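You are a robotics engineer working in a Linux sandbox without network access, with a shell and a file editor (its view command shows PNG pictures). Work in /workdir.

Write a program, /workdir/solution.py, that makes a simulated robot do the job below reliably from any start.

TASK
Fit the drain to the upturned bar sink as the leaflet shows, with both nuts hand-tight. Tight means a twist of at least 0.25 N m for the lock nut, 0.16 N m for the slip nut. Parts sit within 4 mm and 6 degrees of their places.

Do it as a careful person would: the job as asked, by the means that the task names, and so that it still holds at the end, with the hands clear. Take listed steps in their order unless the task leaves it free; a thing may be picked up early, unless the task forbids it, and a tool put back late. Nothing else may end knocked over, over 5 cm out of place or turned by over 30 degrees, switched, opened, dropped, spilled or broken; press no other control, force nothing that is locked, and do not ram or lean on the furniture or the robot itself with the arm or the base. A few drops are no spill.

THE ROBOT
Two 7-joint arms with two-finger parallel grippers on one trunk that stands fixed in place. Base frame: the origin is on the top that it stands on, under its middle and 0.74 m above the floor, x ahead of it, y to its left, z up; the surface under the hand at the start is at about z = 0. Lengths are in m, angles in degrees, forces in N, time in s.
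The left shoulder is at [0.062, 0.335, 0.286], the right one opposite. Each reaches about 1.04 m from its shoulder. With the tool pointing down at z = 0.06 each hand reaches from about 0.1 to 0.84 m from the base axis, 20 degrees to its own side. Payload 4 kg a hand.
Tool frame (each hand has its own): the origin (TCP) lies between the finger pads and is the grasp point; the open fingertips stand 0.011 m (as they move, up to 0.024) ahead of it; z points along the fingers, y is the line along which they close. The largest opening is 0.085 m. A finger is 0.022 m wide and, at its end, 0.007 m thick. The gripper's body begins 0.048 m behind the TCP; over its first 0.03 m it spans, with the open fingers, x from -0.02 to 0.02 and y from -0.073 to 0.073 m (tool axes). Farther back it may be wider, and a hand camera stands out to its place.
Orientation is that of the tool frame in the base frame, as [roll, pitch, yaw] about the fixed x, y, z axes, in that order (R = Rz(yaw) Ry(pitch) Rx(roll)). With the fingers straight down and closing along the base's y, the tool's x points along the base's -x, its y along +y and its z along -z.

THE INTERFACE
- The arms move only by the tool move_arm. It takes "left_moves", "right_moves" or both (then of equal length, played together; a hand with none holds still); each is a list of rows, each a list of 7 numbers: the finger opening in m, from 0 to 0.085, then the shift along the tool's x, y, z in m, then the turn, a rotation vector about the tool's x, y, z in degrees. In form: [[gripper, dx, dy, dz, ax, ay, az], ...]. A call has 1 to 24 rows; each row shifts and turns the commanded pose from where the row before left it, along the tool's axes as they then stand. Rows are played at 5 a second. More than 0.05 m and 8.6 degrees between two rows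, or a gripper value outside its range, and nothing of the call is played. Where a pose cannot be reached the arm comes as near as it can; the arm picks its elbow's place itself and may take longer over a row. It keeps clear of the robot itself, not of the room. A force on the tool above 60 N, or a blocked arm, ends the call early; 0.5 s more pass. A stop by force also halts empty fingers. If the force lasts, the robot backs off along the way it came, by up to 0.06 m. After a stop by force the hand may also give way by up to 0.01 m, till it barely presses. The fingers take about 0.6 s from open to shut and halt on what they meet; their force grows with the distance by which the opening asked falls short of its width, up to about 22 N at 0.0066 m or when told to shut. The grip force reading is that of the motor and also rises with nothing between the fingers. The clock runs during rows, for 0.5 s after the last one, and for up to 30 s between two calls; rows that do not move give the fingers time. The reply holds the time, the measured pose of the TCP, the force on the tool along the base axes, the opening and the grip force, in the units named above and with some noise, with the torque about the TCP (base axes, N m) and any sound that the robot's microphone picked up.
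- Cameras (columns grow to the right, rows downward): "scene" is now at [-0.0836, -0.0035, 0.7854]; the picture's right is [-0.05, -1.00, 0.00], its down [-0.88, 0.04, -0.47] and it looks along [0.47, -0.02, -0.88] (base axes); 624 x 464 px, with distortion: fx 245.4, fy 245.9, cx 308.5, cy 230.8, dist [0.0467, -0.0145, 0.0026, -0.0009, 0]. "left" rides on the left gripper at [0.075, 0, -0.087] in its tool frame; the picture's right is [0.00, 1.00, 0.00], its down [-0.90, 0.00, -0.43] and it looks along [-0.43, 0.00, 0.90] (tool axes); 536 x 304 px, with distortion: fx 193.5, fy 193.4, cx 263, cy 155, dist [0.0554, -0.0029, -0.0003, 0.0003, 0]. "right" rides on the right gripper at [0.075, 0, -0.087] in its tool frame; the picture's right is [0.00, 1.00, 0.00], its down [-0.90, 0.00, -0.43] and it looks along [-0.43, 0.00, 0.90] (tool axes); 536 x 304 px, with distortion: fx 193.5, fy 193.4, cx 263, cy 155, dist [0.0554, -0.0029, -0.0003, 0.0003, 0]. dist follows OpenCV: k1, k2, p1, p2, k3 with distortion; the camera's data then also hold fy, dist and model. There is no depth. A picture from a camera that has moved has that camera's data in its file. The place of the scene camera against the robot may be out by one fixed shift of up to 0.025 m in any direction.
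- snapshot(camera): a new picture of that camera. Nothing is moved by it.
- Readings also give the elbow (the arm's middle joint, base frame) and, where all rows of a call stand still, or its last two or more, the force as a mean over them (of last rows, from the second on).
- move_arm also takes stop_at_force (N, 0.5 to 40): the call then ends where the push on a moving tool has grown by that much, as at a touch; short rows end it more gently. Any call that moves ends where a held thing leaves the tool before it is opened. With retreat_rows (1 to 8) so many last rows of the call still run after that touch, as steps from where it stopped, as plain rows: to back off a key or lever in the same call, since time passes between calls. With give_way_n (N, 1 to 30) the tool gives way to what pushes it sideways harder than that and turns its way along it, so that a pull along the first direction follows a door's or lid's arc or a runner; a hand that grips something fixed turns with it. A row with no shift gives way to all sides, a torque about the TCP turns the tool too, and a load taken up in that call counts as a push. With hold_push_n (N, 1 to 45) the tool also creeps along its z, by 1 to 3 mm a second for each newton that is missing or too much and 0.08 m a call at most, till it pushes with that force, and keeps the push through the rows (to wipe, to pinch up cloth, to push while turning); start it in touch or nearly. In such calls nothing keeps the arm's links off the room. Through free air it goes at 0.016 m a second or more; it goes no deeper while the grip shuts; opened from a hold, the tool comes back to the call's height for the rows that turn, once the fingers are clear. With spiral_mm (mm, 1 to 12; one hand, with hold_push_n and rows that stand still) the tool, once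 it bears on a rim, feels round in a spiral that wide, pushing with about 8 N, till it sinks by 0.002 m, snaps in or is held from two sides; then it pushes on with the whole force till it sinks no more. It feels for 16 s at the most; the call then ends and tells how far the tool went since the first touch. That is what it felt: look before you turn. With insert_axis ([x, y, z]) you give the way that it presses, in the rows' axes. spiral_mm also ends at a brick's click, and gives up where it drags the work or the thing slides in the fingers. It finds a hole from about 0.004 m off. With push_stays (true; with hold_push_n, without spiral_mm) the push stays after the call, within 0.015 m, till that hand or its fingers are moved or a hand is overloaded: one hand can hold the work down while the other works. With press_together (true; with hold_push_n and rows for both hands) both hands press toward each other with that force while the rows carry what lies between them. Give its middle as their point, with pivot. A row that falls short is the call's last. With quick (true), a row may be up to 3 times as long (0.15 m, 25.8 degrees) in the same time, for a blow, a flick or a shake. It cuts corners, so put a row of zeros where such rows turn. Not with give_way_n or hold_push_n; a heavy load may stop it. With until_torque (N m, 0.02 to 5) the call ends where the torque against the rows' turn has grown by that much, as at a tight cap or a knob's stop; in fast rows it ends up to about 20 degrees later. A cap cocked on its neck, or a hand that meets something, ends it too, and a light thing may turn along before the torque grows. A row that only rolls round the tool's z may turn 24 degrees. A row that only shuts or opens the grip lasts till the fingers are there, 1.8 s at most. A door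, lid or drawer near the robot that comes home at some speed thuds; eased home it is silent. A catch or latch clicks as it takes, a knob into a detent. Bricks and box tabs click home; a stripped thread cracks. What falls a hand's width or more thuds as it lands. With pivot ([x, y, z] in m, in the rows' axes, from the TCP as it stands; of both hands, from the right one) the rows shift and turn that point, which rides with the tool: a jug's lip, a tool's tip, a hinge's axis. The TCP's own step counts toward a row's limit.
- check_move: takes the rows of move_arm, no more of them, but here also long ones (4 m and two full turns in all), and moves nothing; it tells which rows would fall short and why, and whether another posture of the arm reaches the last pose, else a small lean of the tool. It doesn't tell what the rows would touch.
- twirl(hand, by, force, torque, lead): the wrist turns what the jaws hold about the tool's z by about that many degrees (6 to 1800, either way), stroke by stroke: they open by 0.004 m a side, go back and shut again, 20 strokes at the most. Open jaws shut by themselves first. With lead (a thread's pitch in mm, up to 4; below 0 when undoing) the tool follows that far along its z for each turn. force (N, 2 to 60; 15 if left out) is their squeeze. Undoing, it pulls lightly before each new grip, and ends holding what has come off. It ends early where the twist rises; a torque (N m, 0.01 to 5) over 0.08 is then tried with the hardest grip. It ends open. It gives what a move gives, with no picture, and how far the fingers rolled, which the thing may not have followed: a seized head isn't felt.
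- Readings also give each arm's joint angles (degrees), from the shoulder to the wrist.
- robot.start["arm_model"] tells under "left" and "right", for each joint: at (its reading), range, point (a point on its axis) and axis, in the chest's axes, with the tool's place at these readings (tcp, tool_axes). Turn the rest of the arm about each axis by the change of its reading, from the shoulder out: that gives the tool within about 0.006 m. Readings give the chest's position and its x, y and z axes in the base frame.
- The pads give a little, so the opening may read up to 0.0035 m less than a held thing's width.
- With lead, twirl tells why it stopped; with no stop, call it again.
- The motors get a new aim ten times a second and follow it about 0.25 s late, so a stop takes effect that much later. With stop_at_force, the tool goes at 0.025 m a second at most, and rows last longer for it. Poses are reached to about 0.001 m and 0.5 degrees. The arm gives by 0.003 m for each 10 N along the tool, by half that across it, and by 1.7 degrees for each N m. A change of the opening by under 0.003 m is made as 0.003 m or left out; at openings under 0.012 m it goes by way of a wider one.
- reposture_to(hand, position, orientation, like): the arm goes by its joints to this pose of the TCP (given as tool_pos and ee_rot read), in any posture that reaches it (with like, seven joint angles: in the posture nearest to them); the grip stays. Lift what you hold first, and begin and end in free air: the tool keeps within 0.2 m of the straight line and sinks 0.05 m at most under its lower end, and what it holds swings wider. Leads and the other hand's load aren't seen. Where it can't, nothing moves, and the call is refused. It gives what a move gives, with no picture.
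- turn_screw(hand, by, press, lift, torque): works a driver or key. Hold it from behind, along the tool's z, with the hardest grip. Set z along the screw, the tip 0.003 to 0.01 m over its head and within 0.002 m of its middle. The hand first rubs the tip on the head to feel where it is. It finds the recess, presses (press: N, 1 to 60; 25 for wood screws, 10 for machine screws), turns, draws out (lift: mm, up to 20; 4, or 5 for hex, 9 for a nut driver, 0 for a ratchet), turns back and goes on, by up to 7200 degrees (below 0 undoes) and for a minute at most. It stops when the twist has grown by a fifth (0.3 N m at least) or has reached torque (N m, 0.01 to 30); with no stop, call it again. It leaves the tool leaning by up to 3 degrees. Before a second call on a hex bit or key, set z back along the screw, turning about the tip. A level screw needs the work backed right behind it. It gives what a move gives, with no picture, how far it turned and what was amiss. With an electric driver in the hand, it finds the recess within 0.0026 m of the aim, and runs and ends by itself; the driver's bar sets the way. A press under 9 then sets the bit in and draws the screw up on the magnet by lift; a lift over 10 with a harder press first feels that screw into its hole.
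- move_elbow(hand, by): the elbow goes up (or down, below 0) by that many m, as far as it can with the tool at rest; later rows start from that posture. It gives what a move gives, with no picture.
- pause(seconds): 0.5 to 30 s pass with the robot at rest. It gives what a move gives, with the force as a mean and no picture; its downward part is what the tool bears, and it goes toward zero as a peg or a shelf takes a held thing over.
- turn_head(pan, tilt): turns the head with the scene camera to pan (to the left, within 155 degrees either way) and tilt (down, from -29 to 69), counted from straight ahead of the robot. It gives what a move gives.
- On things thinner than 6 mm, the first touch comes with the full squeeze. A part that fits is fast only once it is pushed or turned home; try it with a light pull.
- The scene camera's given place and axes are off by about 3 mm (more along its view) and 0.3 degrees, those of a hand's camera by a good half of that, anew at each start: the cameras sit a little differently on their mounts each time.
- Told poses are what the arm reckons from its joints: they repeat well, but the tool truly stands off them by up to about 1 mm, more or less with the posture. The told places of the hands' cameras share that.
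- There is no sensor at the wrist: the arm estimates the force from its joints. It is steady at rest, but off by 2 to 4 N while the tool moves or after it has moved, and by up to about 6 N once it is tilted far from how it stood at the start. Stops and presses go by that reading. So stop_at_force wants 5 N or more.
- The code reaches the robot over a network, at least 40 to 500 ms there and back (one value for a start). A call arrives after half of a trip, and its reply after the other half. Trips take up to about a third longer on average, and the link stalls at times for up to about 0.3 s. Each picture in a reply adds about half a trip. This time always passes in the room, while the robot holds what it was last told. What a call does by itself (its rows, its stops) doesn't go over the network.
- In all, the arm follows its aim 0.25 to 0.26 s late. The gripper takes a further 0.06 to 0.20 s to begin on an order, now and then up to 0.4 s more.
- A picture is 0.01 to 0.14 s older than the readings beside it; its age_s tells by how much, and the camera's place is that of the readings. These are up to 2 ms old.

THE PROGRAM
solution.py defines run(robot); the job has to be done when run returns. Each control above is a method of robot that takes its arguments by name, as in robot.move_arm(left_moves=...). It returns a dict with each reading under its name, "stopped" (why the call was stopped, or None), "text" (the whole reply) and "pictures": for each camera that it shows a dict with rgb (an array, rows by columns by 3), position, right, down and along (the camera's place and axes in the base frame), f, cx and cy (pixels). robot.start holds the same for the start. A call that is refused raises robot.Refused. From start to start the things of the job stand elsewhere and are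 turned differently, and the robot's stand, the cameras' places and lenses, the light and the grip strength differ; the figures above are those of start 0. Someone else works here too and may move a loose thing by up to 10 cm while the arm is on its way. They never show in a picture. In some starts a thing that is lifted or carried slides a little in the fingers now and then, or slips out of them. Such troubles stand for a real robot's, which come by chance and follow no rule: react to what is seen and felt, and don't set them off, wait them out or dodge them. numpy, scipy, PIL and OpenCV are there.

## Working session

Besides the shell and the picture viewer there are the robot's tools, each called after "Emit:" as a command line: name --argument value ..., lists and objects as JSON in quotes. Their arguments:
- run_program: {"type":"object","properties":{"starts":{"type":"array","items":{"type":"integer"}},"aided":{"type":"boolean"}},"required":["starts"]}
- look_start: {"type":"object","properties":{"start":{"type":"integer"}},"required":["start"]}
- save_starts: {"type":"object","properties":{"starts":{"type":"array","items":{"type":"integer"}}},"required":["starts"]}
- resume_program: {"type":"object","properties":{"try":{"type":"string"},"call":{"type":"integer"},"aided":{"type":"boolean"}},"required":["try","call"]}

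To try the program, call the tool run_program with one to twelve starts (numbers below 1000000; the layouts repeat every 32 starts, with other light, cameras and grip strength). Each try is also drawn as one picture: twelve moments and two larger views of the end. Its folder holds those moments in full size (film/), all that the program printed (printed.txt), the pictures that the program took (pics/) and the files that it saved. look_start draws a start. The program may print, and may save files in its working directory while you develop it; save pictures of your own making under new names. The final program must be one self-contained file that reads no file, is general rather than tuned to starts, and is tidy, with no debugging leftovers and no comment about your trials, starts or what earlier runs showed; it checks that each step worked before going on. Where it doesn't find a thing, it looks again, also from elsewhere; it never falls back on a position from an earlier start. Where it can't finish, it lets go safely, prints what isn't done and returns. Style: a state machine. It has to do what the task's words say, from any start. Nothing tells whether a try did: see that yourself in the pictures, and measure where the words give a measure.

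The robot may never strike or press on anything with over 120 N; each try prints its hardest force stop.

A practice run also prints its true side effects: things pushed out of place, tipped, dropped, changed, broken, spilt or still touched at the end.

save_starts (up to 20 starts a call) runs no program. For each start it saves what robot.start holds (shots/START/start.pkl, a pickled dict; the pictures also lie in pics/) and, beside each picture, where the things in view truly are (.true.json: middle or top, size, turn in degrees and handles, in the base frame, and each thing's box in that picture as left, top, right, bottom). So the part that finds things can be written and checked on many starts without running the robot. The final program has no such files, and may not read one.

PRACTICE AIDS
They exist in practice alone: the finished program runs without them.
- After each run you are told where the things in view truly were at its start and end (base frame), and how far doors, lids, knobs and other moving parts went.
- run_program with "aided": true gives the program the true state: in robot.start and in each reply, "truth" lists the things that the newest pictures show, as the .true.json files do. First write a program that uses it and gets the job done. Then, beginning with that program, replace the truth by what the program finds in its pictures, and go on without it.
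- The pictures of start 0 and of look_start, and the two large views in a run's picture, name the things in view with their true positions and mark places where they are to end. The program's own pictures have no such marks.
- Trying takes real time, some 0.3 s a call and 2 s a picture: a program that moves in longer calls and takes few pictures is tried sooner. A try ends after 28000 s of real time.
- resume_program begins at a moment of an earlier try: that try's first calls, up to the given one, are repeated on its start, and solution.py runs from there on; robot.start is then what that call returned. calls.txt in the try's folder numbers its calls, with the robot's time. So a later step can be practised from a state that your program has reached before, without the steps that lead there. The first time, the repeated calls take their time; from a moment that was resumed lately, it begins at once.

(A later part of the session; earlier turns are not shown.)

```bash
cd /workdir; cat src/g_job.py
```

```text
# ---------------------------------------------------------------------------- the job

YAWS = range(0, 360, 15)
LEANS = range(-48, 49, 8)
MOST_SLANT = 36             # of the hand to a part that it puts on
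FLAT_LEAN = 55              # of the hand at a ring that lies flat
HOVER = 0.025               # of a held part over the drain, while the camera lines them up
MOST_STEPS = 80             # states entered for one part before the job is given up
MOST_JAMS = 8               # of one nut; forcing it further would turn the sink
LOCK_TORQUE = 0.38
LONG_STROKE, SHORT_STROKE = (90, 0.3), (30, 0.4)    # swing, and the torque at which it ends early
STROKE_LEAN, STROKE_OPENING = 45, 0.072


def jaw_pose(base, yaw, lean, width, grip, rise=0.0022):
    """The tool pose that closes on the axis of base with the fingertips grip above it.

    Leaning fingertips cross the axis no more than rise above their low corner."""
    R, side, slope = attitude(yaw, lean), (1 if lean >= 0 else -1), np.radians(abs(lean))
    inset = min(PAD_WIDTH / 2 * np.cos(slope), rise / max(np.tan(slope), 1e-6))
    corner = grip * UP - side * inset * heading(yaw)
    return base.carrying(Pose(corner - R @ [-side * PAD_WIDTH / 2, 0, fingertip(width)], R))


def views(target, distance, leans, yaws=YAWS):
    """Tool poses whose camera looks at the target from that distance."""
    attitudes = [attitude(yaw, lean) for lean in leans for yaw in yaws]
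    return [Pose(target - R @ (CAMERA + distance * CAMERA_VIEW), R) for R in attitudes]


def differ(pose, other, shift, tilt):
    return length(pose.p - other.p) > shift or angle_between(pose.axis, other.axis) > tilt


def sidelong(part, slant):
    """Whether the slip nut is held so that the palm passes beside the tailpiece, not over it."""
    return (np.abs(slant - STROKE_LEAN) < 7) & (part is SLIP_NUT)


def awkward(part, slant):
    """Whether a part that is held at this slant has to be taken anew before it is put on."""
    return (np.abs(slant) > MOST_SLANT) & (part not in RINGS) & ~sidelong(part, slant)


def ring_grasps(room, part, pose, footings):
    """Pinches of a ring's wall, and a cost for each.

    Where it lies on the ground, only the corners of steeply leaning fingers catch its edges."""
    frame, poses, costs = Pose(pose.p, tipped_to(pose.axis)), [], []
    for spoke, cost in zip(SPOKES, footings):
        wall, within = frame.outward(np.outer([WALL, WALL - 0.025], heading(spoke)))
        leans = LEANS if wall[2] - room.ground(within) > 0.012 else [FLAT_LEAN] + [0] * (part is GASKET)
        for side, lean in itertools.product((-90, 90), leans):
            poses.append(jaw_pose(Pose(wall, frame.R), spoke + side, lean, part.width, 0.0, 0.0008))
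            costs.append(cost + 3 * (leans is not LEANS))
    return poses, np.array(costs)


def lip_grasps(pose):
    """Pinches of the upturned shell's lip, leaning so far that the wrist can turn it over."""
    frame = Pose(pose.p, tipped_to(-pose.axis))
    poses = [jaw_pose(Pose(frame.outward(WALL * heading(spoke)), frame.R), spoke + side, lean,
                      WALL_WIDTH, -0.007, 0.005)
             for spoke in SPOKES if abs(frame.R[2] @ heading(spoke)) < 0.2
             for side in (-90, 90) for lean in (62, 52)]
    return poses, np.zeros(len(poses))


def round_grasps(part, pose):
    """Grasps across a part that stands, stands on its head or lies on its side, and their costs."""
    yaws, leans, grip = YAWS, LEANS, part.grip
    if upright(pose) or part is SHELL:
        base = Pose(pose.p, tipped_to(pose.axis))
    elif pose.axis[2] < -0.7:
        base = Pose(pose.outward(part.height * UP), tipped_to(-pose.axis))
        leans, grip = (60, 50, 30, 0), 0.03 if part is TAILPIECE else 0.002
    else:
        middle = pose.outward(part.height / 2 * UP)
        base = Pose(middle, np.eye(3))
        yaws, leans, grip = bearing(pose.axis) + np.array([0, 180]), range(-50, 61, 10), -0.012
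    rise = 0.0008 if part is WASHER else 0.0022       # its spigot is short
    poses = [jaw_pose(base, yaw, lean, span(part, pose), grip, rise) for yaw in yaws for lean in leans]
    return poses, np.zeros(len(poses))


class Job:
    """The state machine. Each state is a method that gives the next state."""

    def __init__(self, robot):
        self.link = Link(robot)
        self.arms = [Arm(self.link, name) for name in HANDS]
        self.room = Room([arm.shoulder for arm in self.arms], robot.start["head pan, tilt"][0])
        for arm, other in zip(self.arms, self.arms[::-1]):
            arm.room, arm.other = self.room, other
        self.arm = self.arms[0]     # the arm at work
        self.tight = set()
        self.jams = Counter()
        self.missed = set()         # parts that a whole search did not turn up
        self.footings = None        # how well the present ring can be pinched at each of SPOKES
        self.witness = None         # the picture in which the present part was last seen
        self.inspections = {}       # part: the last picture of its place on the outlet
        self.attempts = []          # part and tool pose of each failed grasp and of each placing
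        self.ghosts = []            # part and place of each sighting that a closer look belied

    @property
    def undone(self):
        return [part for part in PARTS
                if part not in (self.tight if part in TIGHT_SEAT else self.room.fitted)]

    @property
    def part(self):
        return self.undone[0]

    def run(self):
        state, steps = self.survey, Counter()
        while self.undone and state != self.finish and steps[self.part] < MOST_STEPS:
            steps[self.part] += 1
            try:
                state = state()
            except Setback as setback:
                print(f"Setback: {setback}.")
                state = self.recover
        self.finish()

    # ---- choosing an arm and a pose

    def choose(self, poses, extra=lambda arm: 0.0, arms=None, margin=ROOMY, **context):
        """Take the arm that suits one of these poses best. Gives its best poses in order."""
        options = []
        for arm in arms or self.arms:
            cost = (arm.burden(poses, margin, alone=True, **context) + extra(arm)
                    + np.array([arm.aim.apart(pose)[1] for pose in poses]) / 300)
            order = [k for k in np.argsort(cost)[:8] if np.isfinite(cost[k])]
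            if order:
                options.append((cost[order[0]] + 0.5 * (arm is not self.arm), arm, order))
        if not options:
            raise NoWay("neither hand can get to where it is needed")
        _, self.arm, order = min(options, key=rating)
        places = [poses[order[0]].p, poses[order[0]].outward(-WRIST * UP)]
        if not self.park(self.arm.other, places):       # the arm at work may bar its way
            self.park(self.arm)
            self.park(self.arm.other, places)
        return [poses[k] for k in order]

    def wariness(self, poses):
        """A cost for tool poses that are like those at which the present part was tried before."""
        return np.array([sum(6 * np.all(np.less(pose.apart(tried), (0.03, 25)))
                             for part, tried in self.attempts if part is self.part) for pose in poses])

    def park(self, arm, places=()):
        """Take an arm away from the sink and the other arm's work at places. Tells if it went."""
        other = arm.other
        reaches = np.array([self.room.sink.p, other.aim.p, *places]) - other.shoulder
        bearings, spans = np.array(sorted((bearing(reach), length(reach[:2])) for reach in reaches)).T
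        busy = np.vstack([other.shoulder + np.linspace(0, np.interp(a, bearings, spans) * heading(a), 6)
                          for a in [*bearings, *np.arange(bearings[0], bearings[-1], 15)]])[:, :2]

        def crowding(pose):
            wrist = pose.outward(-WRIST * UP)
            taken = np.vstack([np.linspace(arm.elbows(wrist), wrist, 4), pose.p])[:, :2]
            return excess(0.42 - length(taken[:, None] - busy).min(axis=1), 0.08).sum()

        poses = [arm.from_polar(around, out, 0.38, 0, 0)
                 for around in range(-135, 136, 15) for out in (0.17, 0.25, 0.33, 0.41)]
        poses = [pose for pose in poses if length(pose.p[:2]) > 0.3]        # the head's pole swings round
        cost = arm.burden(poses, ROOMY, alone=True) + [
            crowding(pose) + length(pose.p - arm.shoulder) + length(pose.p - arm.aim.p) for pose in poses]
        if arm.aim.p[2] < 0.35 or crowding(arm.aim) > cost.min() + 0.3:
            try:
                arm.travel([poses[k] for k in np.argsort(cost)[:5]])
            except NoWay:
                return False
        return True

    def look(self, target, distance, leans=(25, 10, 0), arms=None, unlike=None):
        """A picture of the target from a hand's camera, at that distance if there is room.

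        It is taken from another side than the picture given as unlike."""
        poses = [pose for more in (0, 0.07, 0.2) for pose in views(target, distance + more, leans)]
        costs = np.array([self.room.behind_sink(target + circle(0.04, 0), eye).sum()
                          + 120 * (length(eye - target) - distance)
                          for eye in (pose.outward(CAMERA) for pose in poses)])
        if unlike:
            costs += [60 * (abs(wrap(pose.yaw - unlike.hand.yaw)) < 55) for pose in poses]
        goals = self.choose(poses, lambda arm: costs, arms, opening=WIDEST)
        if not self.arm.calibrated:
            self.calibrate()
        self.arm.travel(goals, opening=WIDEST)
        picture = self.arm.picture()
        self.room.note(picture)
        return picture

    def calibrate(self):
        """Look at the sink's pads from three sides, to learn how the hand's camera sits."""
        arm, room, pictures = self.arm, self.room, []
        outward = bearing(room.sink.p - arm.shoulder)
        for side in (-80, 0, 80):
            poses = views(room.sink.p, max(0.24, room.stack_top() + 0.03), (25, 12, 0),
                          outward + side + np.array([0, -20, 20]))
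            cost = arm.burden(poses, ROOMY, WIDEST)
            if np.isfinite(cost.min()):
                arm.travel([poses[k] for k in np.argsort(cost)[:3]], opening=WIDEST)
                pictures.append(arm.picture())
                room.note(pictures[-1])
        mount = mount_error(room, pictures)
        if mount is not None:
            arm.mount, arm.calibrated = mount, True

    def find_sink(self, picture, held=()):
        if not locate_sink(self.room, picture, held):
            raise Setback("the sink does not show under the hand")

    def scene_picture(self, pan=None):
        if pan is not None:
            self.link.call("turn_head", pan=float(np.clip(pan, -100, 100)), tilt=60.0)
            self.room.pan = self.link.readings["head pan, tilt"][0]
        return Picture(self.link.call("snapshot", camera="scene")["pictures"]["scene"], np.zeros(6))

    def note_waiting(self, picture):
        """Update where the later parts are, as far as a hand's picture shows them."""
        room = self.room
        for part in self.undone[1:]:
            if part in room.fitted:
                continue
            known = room.loose.get(part)
            pose = known and sight(room, picture, part, known.p, 0.04)
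            pose = pose or sight(room, picture, part, picture.camera.p, 0.45)
            if pose:
                room.loose[part], room.last_seen[part] = pose, pose.p
            elif known and picture.shows_table(known.outward(part.cloud)):
                del room.loose[part]
        room.note(picture)

    # ---- the states

    def survey(self):
        """Find the sink and the parts, with the arms out of the way."""
        pictures = itertools.chain((self.scene_picture(pan) for pan in (None, 0, -35, 35)),
                                   (arm.picture() for arm in self.arms))
        picture = next((p for p in pictures if locate_sink(self.room, p)), None)
        if picture is None:
            print("The sink is nowhere to be seen.")
            return self.finish
        self.room.note(picture)
        for arm in sorted(self.arms, key=lambda arm: length(arm.aim.p - arm.shoulder)):
            self.park(arm)
        pictures = (picture, self.scene_picture())
        self.room.note(pictures[1])
        for part in PARTS:
            match, pose = max((best_match(self.room, picture, part) for picture in pictures),
                              key=rating)
            if match > FAR_MATCH:
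                self.room.loose[part], self.room.last_seen[part] = pose, pose.p
        return self.find

    def leads(self, part):
        """Places at which to look for a part, the likely ones first."""
        room, shun = self.room, []
        near = room.last_seen.get(part, room.sink.p)
        if part in room.last_seen:
            yield near
            shun.append(near)
        for pan in (None, bearing(near), bearing(near) - 45, bearing(near) + 45):
            for arm in (self.arm, self.arm.other):
                self.park(arm, [near])
            pose = sight(room, self.scene_picture(pan), part, thorough=pan is not None, shun=shun)
            if pose:
                yield pose.p
                shun.append(pose.p)
        places = room.cells[6::14, 6::14].reshape(-1, 3)
        places = places[(room.inside(places) > 0.03) & (room.beside_sink(places) > 0)]
        yield from [room.sink.p, *places[np.argsort(length(places - near))]]

    def search(self, picture, near, reach, witness=None):
        """Search a hand's picture thoroughly for the present part. Gives match and pose."""
        ghosts = [place for part, place in self.ghosts if part is self.part]
        shun = [place for place in ghosts if sum(length(np.array(ghosts) - place) < 0.02) > 1]
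        return best_match(self.room, picture, self.part, near, reach, True, shun, witness)

    def spot(self, picture, near, reach):
        """Note the present part if it shows in a picture, and in a second one if there is doubt."""
        part, room = self.part, self.room
        match, pose = self.search(picture, near, reach)
        if match > CLOSE_MATCH and doubtful(pose):
            room.loose[part], witness = pose, picture
            try:
                picture = self.look(pose.p, 0.29, unlike=witness)
            finally:
                del room.loose[part]
            match, pose = self.search(picture, pose.p, 0.2, witness)
        if match < CLOSE_MATCH:
            return None
        self.note_found(picture, pose)
        self.note_waiting(picture)
        return pose

    def find(self):
        """Get a close look at the next part."""
        part, room = self.part, self.room
        room.loose.pop(part, None)
        for lead in self.leads(part):
            over_sink = room.beside_sink(lead * [1, 1, 0]) < 0
            target = np.array([*lead[:2], min(lead[2], room.stack_top()) if over_sink else 0.0])
            with suppress(NoWay):
                picture = self.look(target, 0.29)
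< truncated lines 306-434 >
...ost in (75, 65, 57, 50, 40, 20)}
        spots = self.room.clearings(arm.aim.p, arm.shoulder)[:24:3]
        for spot, lean, yaw, gap in itertools.product(spots, leans, range(0, 360, 30), (0.002, 0.012)):
            R = attitude(yaw, lean)
            poses.append(Pose(lying(part, spot, R @ arm.held.axis).p + gap * UP - R @ arm.held.p, R))
            costs.append(abs(arm.slant - lean) / 2 + 100 * gap + 3 * length(spot - arm.aim.p))
        if not poses:
            raise NoWay("there is no clear spot on the table")
        goals = self.choose(poses, lambda arm: np.array(costs), [arm], SNUG)
        above = arm.travel([goal.moved(0.04 * UP) for goal in goals],
                           lambda goal: [backed(goal.moved(-0.04 * UP), by) for by in (0, STANDOFF)])
        self.put_down(above.moved(-0.041 * UP))

    def put_below(self):
        """Put the held part down where the hand is, and be wary of this grasp from now on."""
        goal = self.arm.aim.moved(-self.arm.pose.outward(self.arm.held.p)[2] * UP)
        self.attempts.append((self.part, goal))
        self.put_down(goal)

    def put_down(self, goal):
        arm, part = self.arm, self.arm.load
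        arm.feel_toward(goal, force=6)
        self.room.loose[part] = arm.pose.carrying(arm.held)
        self.room.last_seen[part] = self.room.loose[part].p
        arm.release(arm.opening + 0.024)
        arm.go([backed(arm.aim, STANDOFF)], step=0.015)

    def over_outlet(self, yaw, z):
        """The tool pose that holds the part upright on the outlet's axis, its foot at z."""
        R = attitude(yaw, self.arm.slant)
        return Pose(self.room.on_outlet(z).p - R @ self.arm.held.p, R)

    def release_height(self, yaw):
        """How far down the held part can be taken before the hand would meet the drain."""
        part, level = self.part, self.over_outlet(yaw, 0.0)
        if part in RINGS:
            return 0.159 - level.outward(gripper_blocks(part.width)[0])[:, 2].min()
        if sidelong(part, self.arm.slant):
            return part.seat
        palm = level.outward([[-0.02, 0, PALM], [0.02, 0, PALM]])[:, 2].min()
        return max(part.seat, self.room.stack_top() + 0.005 - palm)

    def blindness(self):
        """For each of YAWS, a cost if the hand's camera would see little of the sink's pads.

        A low camera in line with them has the part in the way, a high one across them the fingers."""
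        slant, pads = self.arm.slant, bearing(self.room.sink.R[:, 0])
        worst = np.cos(np.radians(np.array(YAWS) - pads + 90 * (slant > 0)))
        return excess(np.abs(worst) - 0.7, 0.08) * (not -10 < slant < 25)

    def line_up(self, yaw, refit):
        """Bring the held part over the outlet, as the hand's camera shows them both.

        Gives the last picture."""
        arm = self.arm
        for _ in range(4):
            picture = arm.picture()
            arm.held = refit(picture, self.part, arm.held)
            self.find_sink(picture, [(self.part, arm.pose.carrying(arm.held))])
            goal = self.over_outlet(yaw, self.room.stack_top() + HOVER)
            if length((goal.p - arm.pose.p)[:2]) < 0.008 and arm.pose.apart(goal)[1] < 3:
                break
            arm.settle(goal)
        return picture

    def carry(self):
        """Take the held part over the outlet."""
        arm = self.arm
        poses = [self.over_outlet(yaw, self.room.stack_top() + HOVER) for yaw in YAWS]
        goals = self.choose(poses, lambda arm: self.blindness() + self.wariness(poses), [arm], SNUG)
        arm.travel(goals, lambda goal: [self.over_outlet(goal.yaw, self.release_height(goal.yaw))])
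        self.attempts.append((self.part, arm.aim))
        return self.slip_over if sidelong(self.part, arm.slant) else self.lower

    def lower(self):
        """Lower the held part onto the outlet; where it catches, try again a little aside."""
        arm, part, yaw, top = self.arm, self.part, self.arm.aim.yaw, self.room.stack_top()
        for shift in [np.zeros(3), *circle(0.0012, 0, 4), *circle(0.0022, 0, 6)]:
            self.line_up(yaw, fit_held)
            lowest = self.release_height(yaw)
            arm.settle(self.over_outlet(yaw, top + 0.009).moved(shift))
            press = 0.004 * (lowest == part.seat)
            arm.feel_toward(self.over_outlet(yaw, lowest - press).moved(shift), force=7, step=0.003)
            if arm.pose.outward(arm.held.p)[2] < lowest + 0.004:
                return self.leave
            arm.go([self.over_outlet(yaw, top + 0.015)], step=0.01)
        print(f"The {part.name} does not go on as it is held.")
        return self.set_aside

    def slip_over(self):
        """Pass the slip nut down the tailpiece, which may stand a little aside, onto its thread."""
        arm, yaw, top = self.arm, self.arm.aim.yaw, self.room.stack_top()
        picture = self.line_up(yaw, fit_from_above)
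        offset = tube_offset(self.room, picture, picture.hand.carrying(arm.held))
        if offset is None:
            raise Setback("the tailpiece does not show under the slip nut")
        arm.settle(self.over_outlet(yaw, top - 0.005).moved(offset))
        arm.feel_toward(self.over_outlet(yaw, SLIP_NUT.seat - 0.004), force=7, step=0.003)
        if arm.pose.outward(arm.held.p)[2] > SLIP_NUT.seat + 0.015:
            raise Setback("the slip nut caught on the tailpiece")
        return self.leave

    def leave(self):
        """Let the part go on the outlet and lift the hand off it."""
        arm, part = self.arm, self.part
        self.room.last_seen[part] = self.room.on_outlet(part.seat).p
        arm.release(0.017 if part in RINGS else arm.opening + 0.014)
        self.lift_clear(part.seat + part.height)
        return self.check

    def lift_clear(self, top=0.0):
        tips = self.arm.aim.outward(np.vstack(gripper_blocks(self.arm.jaws)[:2]))[:, 2].min()
        self.arm.rise(max(self.room.stack_top(), top) + 0.025 - tips)

    def inspect(self):
        """A picture of the present part's place from a new side, and the part's pose if it is there."""
        part, room = self.part, self.room
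        room.fitted[part] = part.seat       # so that the hand keeps clear of it
        try:
            picture = self.look(room.on_outlet(part.seat).p, 0.22, (-22, -12),
                                unlike=self.inspections.get(part))
        finally:
            del room.fitted[part]
        self.inspections[part] = picture
        locate_sink(room, picture)
        return picture, fit_seated(room, picture, part)

    def check(self):
        """See whether the present part sits in its place, and whether the one before still does."""
        part, room = self.part, self.room
        room.loose.pop(part, None)
        picture, pose = self.inspect()
        if pose is None:
            picture, pose = self.inspect()
        if pose:
            self.note_found(picture, pose)
        pose = pose or self.spot(picture, room.sink.p, 0.15)
        if pose and seated(room, part, pose):
            del room.loose[part]
            room.fitted[part] = part.seat
            return self.next_step()
        print(f"The {part.name} is not in its place.")
        if part in PERCHED and not (pose and room.on_drain(part, pose)):
            below = PARTS[PARTS.index(part) - 1]
            there = fit_seated(room, picture, below)
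            if there is None or not seated(room, below, there):
                del room.fitted[below]
                room.last_seen[below] = room.on_outlet(below.seat).p
                return self.check
        return self.fetch if pose else self.find

    def next_step(self):
        if self.part not in self.room.fitted:
            return self.find
        return self.tighten_lock_nut if self.part is LOCK_NUT else self.tighten_slip_nut

    def fetch(self):
        """Choose how to deal with the present part where it was found."""
        part, pose = self.part, self.room.loose[self.part]
        round_outlet = length((pose.p - self.room.sink.p)[:2]) < 0.021 and pose.p[2] < OUTLET_TOP
        return self.press_ring if part in RINGS and round_outlet else self.pick

    def press_ring(self):
        """Press the high side of a cocked ring down the outlet's cone, with the fingers shut."""
        part, room = self.part, self.room
        ring = room.loose.pop(part)
        spoke = bearing(-ring.axis)
        high = ring.p + tipped_to(ring.axis) @ ((WALL + 0.007) * heading(spoke))
        low = room.on_outlet(part.seat - 0.002).p + (WALL + 0.007) * heading(spoke)

        def path(yaw):
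            return [Pose(point + fingertip(0) * UP, attitude(yaw))
                    for point in (np.array([*high[:2], OUTLET_TOP + 0.02]), high + 0.012 * UP, low)]

        goals = self.choose([path(spoke + side)[0] for side in (0, 180)], margin=SNUG, opening=0.002)
        yaw = self.arm.travel(goals, lambda goal: path(goal.yaw), opening=0.002).yaw
        for pose in path(yaw)[1:]:
            if self.arm.feel_toward(pose, force=12):
                break
        self.lift_clear()
        return self.check

    def run_down(self, rolled, stopped):
        """Note that the present nut was turned. Tells whether it stopped at the end of its thread."""
        nut, fitted = self.part, self.room.fitted
        fitted[nut] = max(fitted[nut] - PITCH * rolled / 360, TIGHT_SEAT[nut])
        down = fitted[nut] < TIGHT_SEAT[nut] + 0.002
        if stopped and rolled < 15 and not down:
            self.jams[nut] += 1
            raise Setback(f"the {nut.name} jams before it is down")
        return stopped and down

    def tighten_lock_nut(self):
        """Run the lock nut down from above, a turn at a time, till it is tight."""
        room, tight = self.room, TIGHT_SEAT[LOCK_NUT]

        def grip_at(yaw, lift=0.0):
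            z = max(room.fitted[LOCK_NUT] + 0.0028, tight + 0.0042)
            return jaw_pose(room.on_outlet(z + lift), yaw, 0, LOCK_NUT.width, 0)

        goals = self.choose([grip_at(yaw, 0.04) for yaw in YAWS], margin=SNUG, opening=0.075,
                            extra=lambda arm: [abs(wrap(yaw - bearing(room.sink.p - arm.shoulder))) / 40
                                               for yaw in YAWS])
        arm = self.arm
        yaw = arm.travel(goals, lambda goal: [grip_at(goal.yaw)], opening=0.075).yaw
        for _ in range(8):
            self.find_sink(arm.picture())
            arm.settle(grip_at(yaw, min(max(arm.pose.p[2] - grip_at(yaw).p[2], 0), 0.02)))
            if arm.feel_toward(grip_at(yaw), force=10):
                raise Setback("the fingers met something on the way to the lock nut")
            if self.run_down(*arm.twirl(360, LOCK_TORQUE)):
                self.lift_clear()
                self.tight.add(LOCK_NUT)
                return self.find
        del room.fitted[LOCK_NUT]
        raise Setback("the lock nut does not come tight")

    def stroke_arc(self, first, lean, swing=LONG_STROKE[0]):
        base = self.room.on_outlet(max(self.room.fitted[SLIP_NUT] - 0.002, TIGHT_SEAT[SLIP_NUT]))
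        return [jaw_pose(base, yaw, lean, SLIP_NUT.width, 0.0025)
                for yaw in first - np.arange(0, swing + 1, 7.5)]

    def tighten_slip_nut(self):
        """Turn the slip nut by strokes from the side, as the tailpiece stands in the way above."""
        arcs = [self.stroke_arc(yaw, lean) for yaw in YAWS for lean in (STROKE_LEAN, -STROKE_LEAN)]

        def ways_in(arms=None):
            return self.choose([backed(arc[0], 0.06) for arc in arcs], arms=arms, margin=SNUG,
                               opening=STROKE_OPENING, extra=lambda arm: [
                                   arm.burden(arc, 0.0, STROKE_OPENING, SLIP_NUT, True).max()
                                   for arc in arcs])

        ways_in()
        arm = self.arm
        self.find_sink(self.look(self.room.sink.p, 0.32, (0, -12, -22), [arm]))
        start = arm.travel(ways_in([arm]), lambda goal: self.stroke_arc(goal.yaw, goal.lean),
                           opening=STROKE_OPENING)
        arm.settle(backed(self.stroke_arc(start.yaw, start.lean)[0], 0.05))
        if arm.feel_toward(self.stroke_arc(start.yaw, start.lean)[0], force=10):
            raise Setback("the fingers met something on the way to the slip nut")
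        stops = 0
        for _ in range(40):
            # The torque reading drifts over a long swing, so two short ones have to bear a stop out.
            swing, torque = SHORT_STROKE if stops else LONG_STROKE
            arc = self.stroke_arc(start.yaw, start.lean, swing)
            arm.settle(arc[0])
            rolled, stopped = arm.stroke(arc, SLIP_NUT.width, torque)
            arm.set_jaws(STROKE_OPENING)
            stops = stops + 1 if self.run_down(rolled, stopped) else 0
            if stops == 3:
                arm.go([backed(arm.aim, 0.06)], step=0.015)
                self.tight.add(SLIP_NUT)
                return self.finish
            arm.go([pose for pose in arc[::-1] if wrap(pose.yaw - arm.aim.yaw) > -1] or arc[:1])
        del room.fitted[SLIP_NUT]
        raise Setback("the slip nut does not come tight")

    def free_hand(self):
        """Open the hand a little if it carries nothing, and draw it back from the work."""
        arm = self.arm
        arm.aim = arm.pose
        if not arm.load:
            arm.set_jaws(max(arm.opening + 0.008, arm.jaws))
        if self.at_drain():
            self.lift_clear()
        elif arm.aim.p[2] < 0.1:
            arm.withdraw()

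    def at_drain(self):
        return length((self.arm.aim.p - self.room.sink.p)[:2]) < 0.1

    def recover(self):
        """Free the hand after a setback, and go on from how things stand."""
        part, room = self.part, self.room
        if not room.last_seen:
            return self.survey
        with suppress(Setback):
            self.free_hand()
        if self.arm.load:
            return self.set_aside
        if self.jams[part] >= MOST_JAMS:
            return self.finish
        if part in room.fitted and room.fitted[part] < part.seat - 0.001:       # on its thread
            return self.next_step()
        return self.check if self.at_drain() or part in room.fitted else self.find

    def finish(self):
        """Put down what is held, take the hands away and say how things stand."""
        if self.room.sink:
            for put in (self.put_on_clearing, self.put_below):
                with suppress(Setback):
                    if self.arm.load:
                        put()
            with suppress(Setback):
                self.free_hand()
            for arm in (self.arm, self.arm.other, self.arm):
                with suppress(Setback):
                    self.park(arm)
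        for part in self.undone:
            print(f"Not done: the {part.name} is not {'tight' if part in self.room.fitted else 'fitted'}.")
        if not self.undone:
            print("The drain is fitted and both nuts are tight.")


def run(robot):
    Job(robot).run()
```

```bash
cd /workdir; cat src/f_eyes.py
```

```text
# ---------------------------------------------------------------------------- finding things

LEVEL = np.eye(3)[:2]
SPOKES = np.arange(0, 360, 10)          # bearings from the middle of a ring
CLOSE_MATCH, FAR_MATCH = 0.6, 0.4       # least match in a hand's picture and in the scene's
SEAT_PLAY = (4e-4, 4e-4, 0.001, 0, 0, 0)


def fit_beside(picture, outline_at, guess, shifts, spread, either=False):
    """Fit a pose, beginning from the shift of the guess that matches best."""
    merit = picture.match(outline_at(guess), guess, shifts, either)
    return fit(picture, outline_at, guess.moved(shifts[merit.argmax()]), spread, either=either)


def find_pads(room, picture, held=(), play=0.0):
    """The sink's pose in a picture, its height free by about play; None if its pads do not show."""
    others = room.stack() + list(held) if room.sink else []
    for guess in (room.sink, None):
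        if guess is None:
            guess, others = search_sink(picture), list(held)
        match, pose = fit_beside(picture, lambda pose: pad_outline(pose, picture.camera.p, others), guess,
                                 grid(0.036, 0.0015, LEVEL), (0.03, 0.03, play, 0, 0, 10))
        if match > 0.65:
            return pose
    return None


def locate_sink(room, picture, held=()):
    """Update the sink's pose from a picture. Tells whether its pads show there."""
    pose = find_pads(room, picture, held)
    room.sink = pose or room.sink
    return pose is not None


def mount_error(room, pictures):
    """The error of a camera's mount that makes the pads agree in its pictures, or None."""
    def misses(x):
        sink = nudged(room.sink, np.array([x[6], x[7], 0, 0, 0, x[8]]))
        for picture, _ in views:
            picture.remount(x[:6])
        return np.concatenate([edge_misses(picture, sink, edges) for picture, edges in views])

    views = []
    for picture in pictures:
        pose = find_pads(room, picture, play=0.005)
        if pose:
            room.sink = pose.moved((SINK_TOP - pose.p[2]) * UP)
            outline = pad_outline(pose, picture.camera.p, room.stack(), 0.002)
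            views.append((picture, picture.edges(outline, pose, 1.5)))
    if not views:
        return None
    x = solve(misses, np.zeros(9), np.array([0.002, 0.002, 0.003, 0.2, 0.2, 0.2, 0.02, 0.02, 5]))
    room.sink = nudged(room.sink, np.array([x[6], x[7], 0, 0, 0, x[8]]))
    return x[:6]


def supports(room, picture, part, near, reach, fallen, propped):
    """Sets of spots in a picture on which a part might rest."""
    levels = [0.0] + [REST_TOP] * (part in RINGS or propped)
    if fallen and part in room.lifted and picture.hand is not None:
        levels += list(np.arange(SINK_TOP, room.stack_top() + 0.01, 0.02 if propped else 1))
    for z in levels:
        spots = picture.ground(z, 3 if propped else 2)
        if near is not None:
            spots = spots[length((spots - near)[:, :2]) < reach]
        from_outlet = length((spots - room.sink.p)[:, :2])
        if z > SINK_TOP:
            yield spots[from_outlet < 0.03 + part.radius / 2]
        elif z == SINK_TOP:
            yield spots[room.beside_sink(spots) < 0]
        else:
            keep = (room.beside_sink(spots) > 0) & (length(spots[:, :2]) > 0.05)
            for other, pose in room.loose.items():
                if other in PARTS[:PARTS.index(part)]:
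                    keep &= length((spots - pose.p)[:, :2]) > other.radius
            yield spots[keep & (room.inside(spots) > -0.1)]


def postures(part):
    """Sets of axes with which a part might rest, whether it is then propped up, and a handicap."""
    yield [UP], False, 0.0
    if part in (WASHER, TAILPIECE, SLIP_NUT, SHELL):
        yield [-UP], False, 0.03
    if part in ROLLING:
        yield [turn(ROLLING[part] * heading(a)) @ UP for a in range(0, 360, 15)], False, 0.03
    for tilt in (0, 12, 25, 40, 56, 72) if part in RINGS + (SHELL,) else (0, 18, 40, 65, 90):
        axes = [turn(tilt * heading(a)) @ UP for a in range(0, 360 if tilt else 1, 30)]
        yield axes, True, 0.03 if part in RINGS else 0.06


def plausible(room, picture, part, pose, slack):
    """Whether a part could have this pose: it is not within anything, and most of it shows."""
    points, eye = pose.outward(part.cloud), picture.camera.p
    if room.depth_within(points, without=part).max() > slack:
        return False
    shows = picture.sees(points) & ~room.behind_sink(points, eye)
    for other, at in room.screens(part):
        shows &= cast(other, at.inward(eye), (points - eye) @ at.R)[0] > 1
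    if shows.mean() < 0.55:
        return False
    face = shows & (cast(part, pose.inward(eye), (points - eye) @ pose.R)[1] > 0.5)
    _, green, blue = picture.at(picture.colour, picture.pixels(points[face])).T
    if part.tint == "bright" and blue.sum() < 0.72 * green.sum():       # brass, not steel
        return False
    if part is TAILPIECE:       # the dark pads have much the same outline
        return np.sum(blue > (1.15 if on_sink(pose) else 0.85)) > len(blue) / 2
    outline = part_outline(part, pose, eye, (), part.radius / 8)
    if part is SHELL and on_side(pose) and pose.axis[2] < 0.2:      # a plain shape, that much else has
        return picture.amid_table(outline, pose)
    return len(outline.points) > 55


def doubtful(pose):
    """Whether a sighting needs a second one: the sink's edges mislead, and so do odd postures."""
    return on_sink(pose) or abs(pose.axis[2]) < 0.97


def must_lie_flat(picture, part, pose):
    """Whether a part is nearly level, with bare table all round and so nothing to prop it up."""
    around = pose.outward(part.height / 2 * UP) * [1, 1, 0] + circle(part.radius + 0.02, 0, 24)
    return part not in RINGS and abs(pose.axis[2]) > 0.85 and picture.shows_table(around)


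def flipped(part, pose):
    return pose.carrying(Pose(part.height * UP, turn([180, 0, 0])))


def slid(picture, pose, point, z):
    """A pose slid along the line of sight through a point of it, till that is at the level z."""
    ray = picture.camera.p - point
    return pose.moved(ray * (z - point[2]) / ray[2])


def grounded(room, picture, part, pose):
    """A low pose, brought to rest on the table or on the sink's rim."""
    points = pose.outward(part.cloud)
    foot = points[points[:, 2] < points[:, 2].min() + 0.001].mean(axis=0)
    return slid(picture, pose, foot, room.ground(foot)) if foot[2] < RIM_TOP + 0.002 else pose


def sharpened(room, picture, part, guess):
    """The pose close to a tilted guess, and on the same level, that matches best."""
    shifts, level = grid(0.0045, 0.0015, LEVEL), guess.outward(part.cloud)[:, 2].min()
    for step in (0.16, 0.08):
        foot, tries = np.array([*guess.outward(part.height / 2 * UP)[:2], level]), []
        for axis in unit(np.vstack([UP, circle(step, 1, 6)])) @ guess.R.T:
            pose = lying(part, foot, axis)
            outline = part_outline(part, pose, picture.camera.p, room.screens(part), part.radius / 6)
            merit = picture.match(outline, pose, shifts, on_sink(pose))
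            tries.append((merit.max(), pose.moved(shifts[merit.argmax()])))
        guess = max(tries, key=rating)[1]
    return guess


def fit_resting(room, picture, part, guess):
    """Fit a part near a guess; unless it is clearly propped up, it rests as in the guess."""
    def fit_near(start, spread=(0.01, 0.01, 0, 0, 0, 8)):
        return fit_part(picture, part, grounded(room, picture, part, start), spread,
                        room.screens(part), either=on_sink(guess))

    match, pose = fit_near(guess)
    if picture.hand is None:
        return match, pose
    if part is WASHER or (part is TAILPIECE and on_side(pose)):      # much alike either way round
        other = fit_near(flipped(part, pose))
        if misfit(picture, part, other[1]) < misfit(picture, part, pose) - 0.1:
            match, pose = other
    for _ in range(0 if must_lie_flat(picture, part, pose) else 3):
        better, loose = fit_near(pose, (0.005, 0.005, 0.005, 8, 8, 8))
        if better < match + (0.02 if 0.05 < abs(pose.axis[2]) < 0.995 else 0.08):
            break
        match, pose = better, loose
    if part in RINGS and abs(pose.axis[2]) > 0.99 and abs(pose.p[2] - REST_TOP) < 0.014:
        on_rest = fit_near(slid(picture, Pose(pose.p, np.eye(3)), pose.p, REST_TOP))
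        if on_rest[0] > match - 0.07:
            match, pose = on_rest
    return match, flipped(part, pose) if part in RINGS + (LOCK_NUT,) and pose.axis[2] < 0 else pose


def sight(room, picture, part, near=None, reach=0.15, thorough=False, shun=()):
    """The pose of a part in a picture, or None."""
    match, pose = best_match(room, picture, part, near, reach, thorough, shun)
    return pose if match > (FAR_MATCH if picture.hand is None else CLOSE_MATCH) else None


def best_match(room, picture, part, near=None, reach=0.15, thorough=False, shun=(), witness=None):
    """What looks most like a part, as match and pose. A thorough search tries odd postures too.

    A doubtful pose must also show in the witness picture."""
    best, sure = (0.0, None), False
    for axes, propped, handicap in itertools.islice(postures(part), None if thorough else 1):
        if propped and sure:
            break
        guesses = []
        for spots in supports(room, picture, part, near, reach, thorough, propped):
            for place in shun:
                spots = spots[length((spots - place)[:, :2]) > 0.035]
            for axis in axes:
                guesses += search_part(picture, part, axis, spots)
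        guesses = (guess for _, guess in sorted(guesses, key=rating, reverse=True)
                   if plausible(room, picture, part, guess, 0.012)
                   and not (propped and must_lie_flat(picture, part, guess)))
        for guess in itertools.islice(guesses, 4):
            if propped or (part is SHELL and on_side(guess)):
                guess = sharpened(room, picture, part, guess)
            match, pose = fit_resting(room, picture, part, guess)
            if match - handicap < best[0] or not plausible(room, picture, part, pose, 0.005):
                continue
            if not (witness and doubtful(pose)) or fit_resting(room, witness, part, pose)[0] > CLOSE_MATCH:
                best = (match - handicap, pose)
        sure = not propped and best[0] > (0.95 if part in RINGS else 0.78)
    return best


def fit_held(picture, part, held):
    """Where a held part now is in the tool frame: as it was, unless it has clearly slid.

    A part between the jaws can only sink and pitch; a ring, pinched by its wall, can do more."""
    hand, ring, starts = picture.hand, part in RINGS, []
    axes, before = attitude(hand.yaw), hand.carrying(held)
    unmoved, _ = fit_part(picture, part, before, (5e-4, 5e-4, 5e-4, 0, 1, 0), (), axes, True)
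    slides = np.array([(x, 0, z) for x in range(-10 * ring, 10 * ring + 1, 2)
                       for z in range(-2, 13)]) @ axes.T / 1000
    for pitch, droop in itertools.product((0, -7, 7, -14, 14, -22, 22), (0, -8, 8) if ring else [0]):
        guess = nudged(before, np.array([0, 0, 0, droop, pitch, 0]), axes, (part.grip + 0.004) * UP)
        outline = part_outline(part, guess, picture.camera.p)
        merit = picture.match(outline, guess, slides, True) - 0.004 * abs(pitch)
        starts.append((merit.max(), guess.moved(slides[merit.argmax()])))
    spread = (0.003, 0.002, 0.003, 5, 5, 0) if ring else (7e-4, 5e-4, 0.002, 0, 3, 0)
    match, pose = fit_part(picture, part, max(starts, key=rating)[1], spread, (), axes, True)
    return pose.seen_from(hand) if match > max(unmoved + (0.06 if ring else 0.15), 0.55) else held


def fit_from_above(picture, part, held):
    """Where a held part now is in the tool frame, seen along its axis, so that no tilt shows."""
    match, pose = fit_beside(picture, lambda pose: part_outline(part, pose, picture.camera.p, (), 0.002),
                             picture.hand.carrying(held), grid(0.006, 0.0005, LEVEL),
                             (0.0015, 0.0015, 0, 0, 0, 0), either=True)
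    return pose.seen_from(picture.hand) if match > 0.45 else held


def tube_offset(room, picture, nut):
    """How far the tailpiece, seen through the slip nut, is off the outlet's axis; None if gone."""
    def mouth(pose):
        outline = part_outline(TAILPIECE, pose, picture.camera.p, [(SLIP_NUT, nut)], 0.002)
        return outline.only((outline.points[:, 2] > 0.075) & (length(outline.points[:, :2]) < 0.017))

    seat = room.on_outlet(TAILPIECE.seat)
    match, pose = fit_beside(picture, mouth, seat, grid(0.004, 0.0005, LEVEL), (0.003, 0.003, 0, 0, 0, 0))
    return pose.p - seat.p if match > CLOSE_MATCH else None


def fit_nut(room, picture, nut):
    """The seat of a nut that is square on its thread; else its pose if it hangs on the rim, or None."""
    def fit_from(guess, shifts, spread):
        return fit_beside(picture, lambda pose: part_outline(nut, pose, picture.camera.p, others, 0.002),
                          guess, shifts, spread, either=True)

    others, across = room.stack(without=nut), grid(0.0015, 0.0005, [picture.camera.R[:, 0], UP])
    square = max(fit_from(room.on_outlet(z), across, SEAT_PLAY)[0]
                 for z in np.linspace(nut.seat, TIGHT_SEAT[nut], 4))
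    if nut is LOCK_NUT:
        guesses = [Pose(room.on_outlet(nut.seat + 0.002).p + 0.005 * axis * [1, 1, 0], frame_along(axis))
                   for axis in unit(circle(0.45, 1, 8))]
        match, pose = max((fit_from(guess, grid(0.003, 0.001, LEVEL), (0.002, 0.002, 0.002, 6, 6, 0))
                           for guess in guesses), key=rating)
        if match > max(square + 0.13, CLOSE_MATCH) and angle_between(pose.axis, UP) > 14:
            return pose
    return room.on_outlet(nut.seat) if square > (0.45 if nut is LOCK_NUT else CLOSE_MATCH) else None


def fit_seated(room, picture, part):
    """The pose of a part at its place on the outlet, square or cocked; None if it is not there."""
    if part in NUTS:
        return fit_nut(room, picture, part)
    seat, others = room.on_outlet(part.seat), room.stack(without=part)
    square, _ = fit_part(picture, part, seat, SEAT_PLAY, others, either=True)
    guesses = [lying(part, seat.p, axis) for axis in [UP, *unit(circle(0.18, 1, 6))]]
    match, pose = max((fit_part(picture, part, guess, (0.003, 0.003, 0.003, 6, 6, 0), others,
                                either=True) for guess in guesses), key=rating)
    if match > max(square + (0.04 if part in RINGS else 0.12), CLOSE_MATCH) and not seated(room, part, pose):
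        return pose
    return seat if square > 0.55 else None


def seated(room, part, pose):
    return (angle_between(pose.axis, UP) < 5 and pose.p[2] < part.seat + 0.003
            and length((pose.p - room.sink.p)[:2]) < 0.0035 and pose.p[2] > part.seat - 0.005)


def footing(picture, ring):
    """For each of SPOKES, a cost for what the fingers would meet if they pinched the ring there.

    Edges beside the wall tell of uneven ground; on the rest, the place is between the ribs."""
    x, y = np.mgrid[-0.08:0.08:0.001, -0.08:0.08:0.001]
    level = ring.p + np.dstack([x, y, 0 * x]) @ tipped_to(ring.axis).T
    uv = picture.pixels(level).astype(np.float32)
    flat = cv2.remap(np.log(picture.tinted("light")), uv[..., 0], uv[..., 1], cv2.INTER_LINEAR)
    along_x, along_y = np.gradient(cv2.GaussianBlur(flat, (0, 0), 1.0))
    slopes = np.where(picture.sees(level), along_x + 1j * along_y, 0)
    costs = []
    for spoke in SPOKES:
        place = (x + 1j * y) * np.exp(-1j * np.radians(spoke))
        lanes = (np.abs(np.abs(place.real - WALL) - 0.018) < 0.007) & (np.abs(place.imag) < 0.016)
        costs.append(np.mean(np.abs(slopes[lanes]) ** 2) / 0.03 ** 2)
    if abs(ring.p[2] - REST_TOP) < 0.004 and angle_between(ring.axis, UP) < 5:
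        ribs = np.degrees(np.angle(np.sum(slopes[np.hypot(x, y) < 0.038] ** 2))) / 2 + 90
        return np.array(costs) / 10 + np.minimum(excess(np.abs(wrap(2 * (SPOKES - ribs))) / 2, 9), 16)
    return np.array(costs)
```

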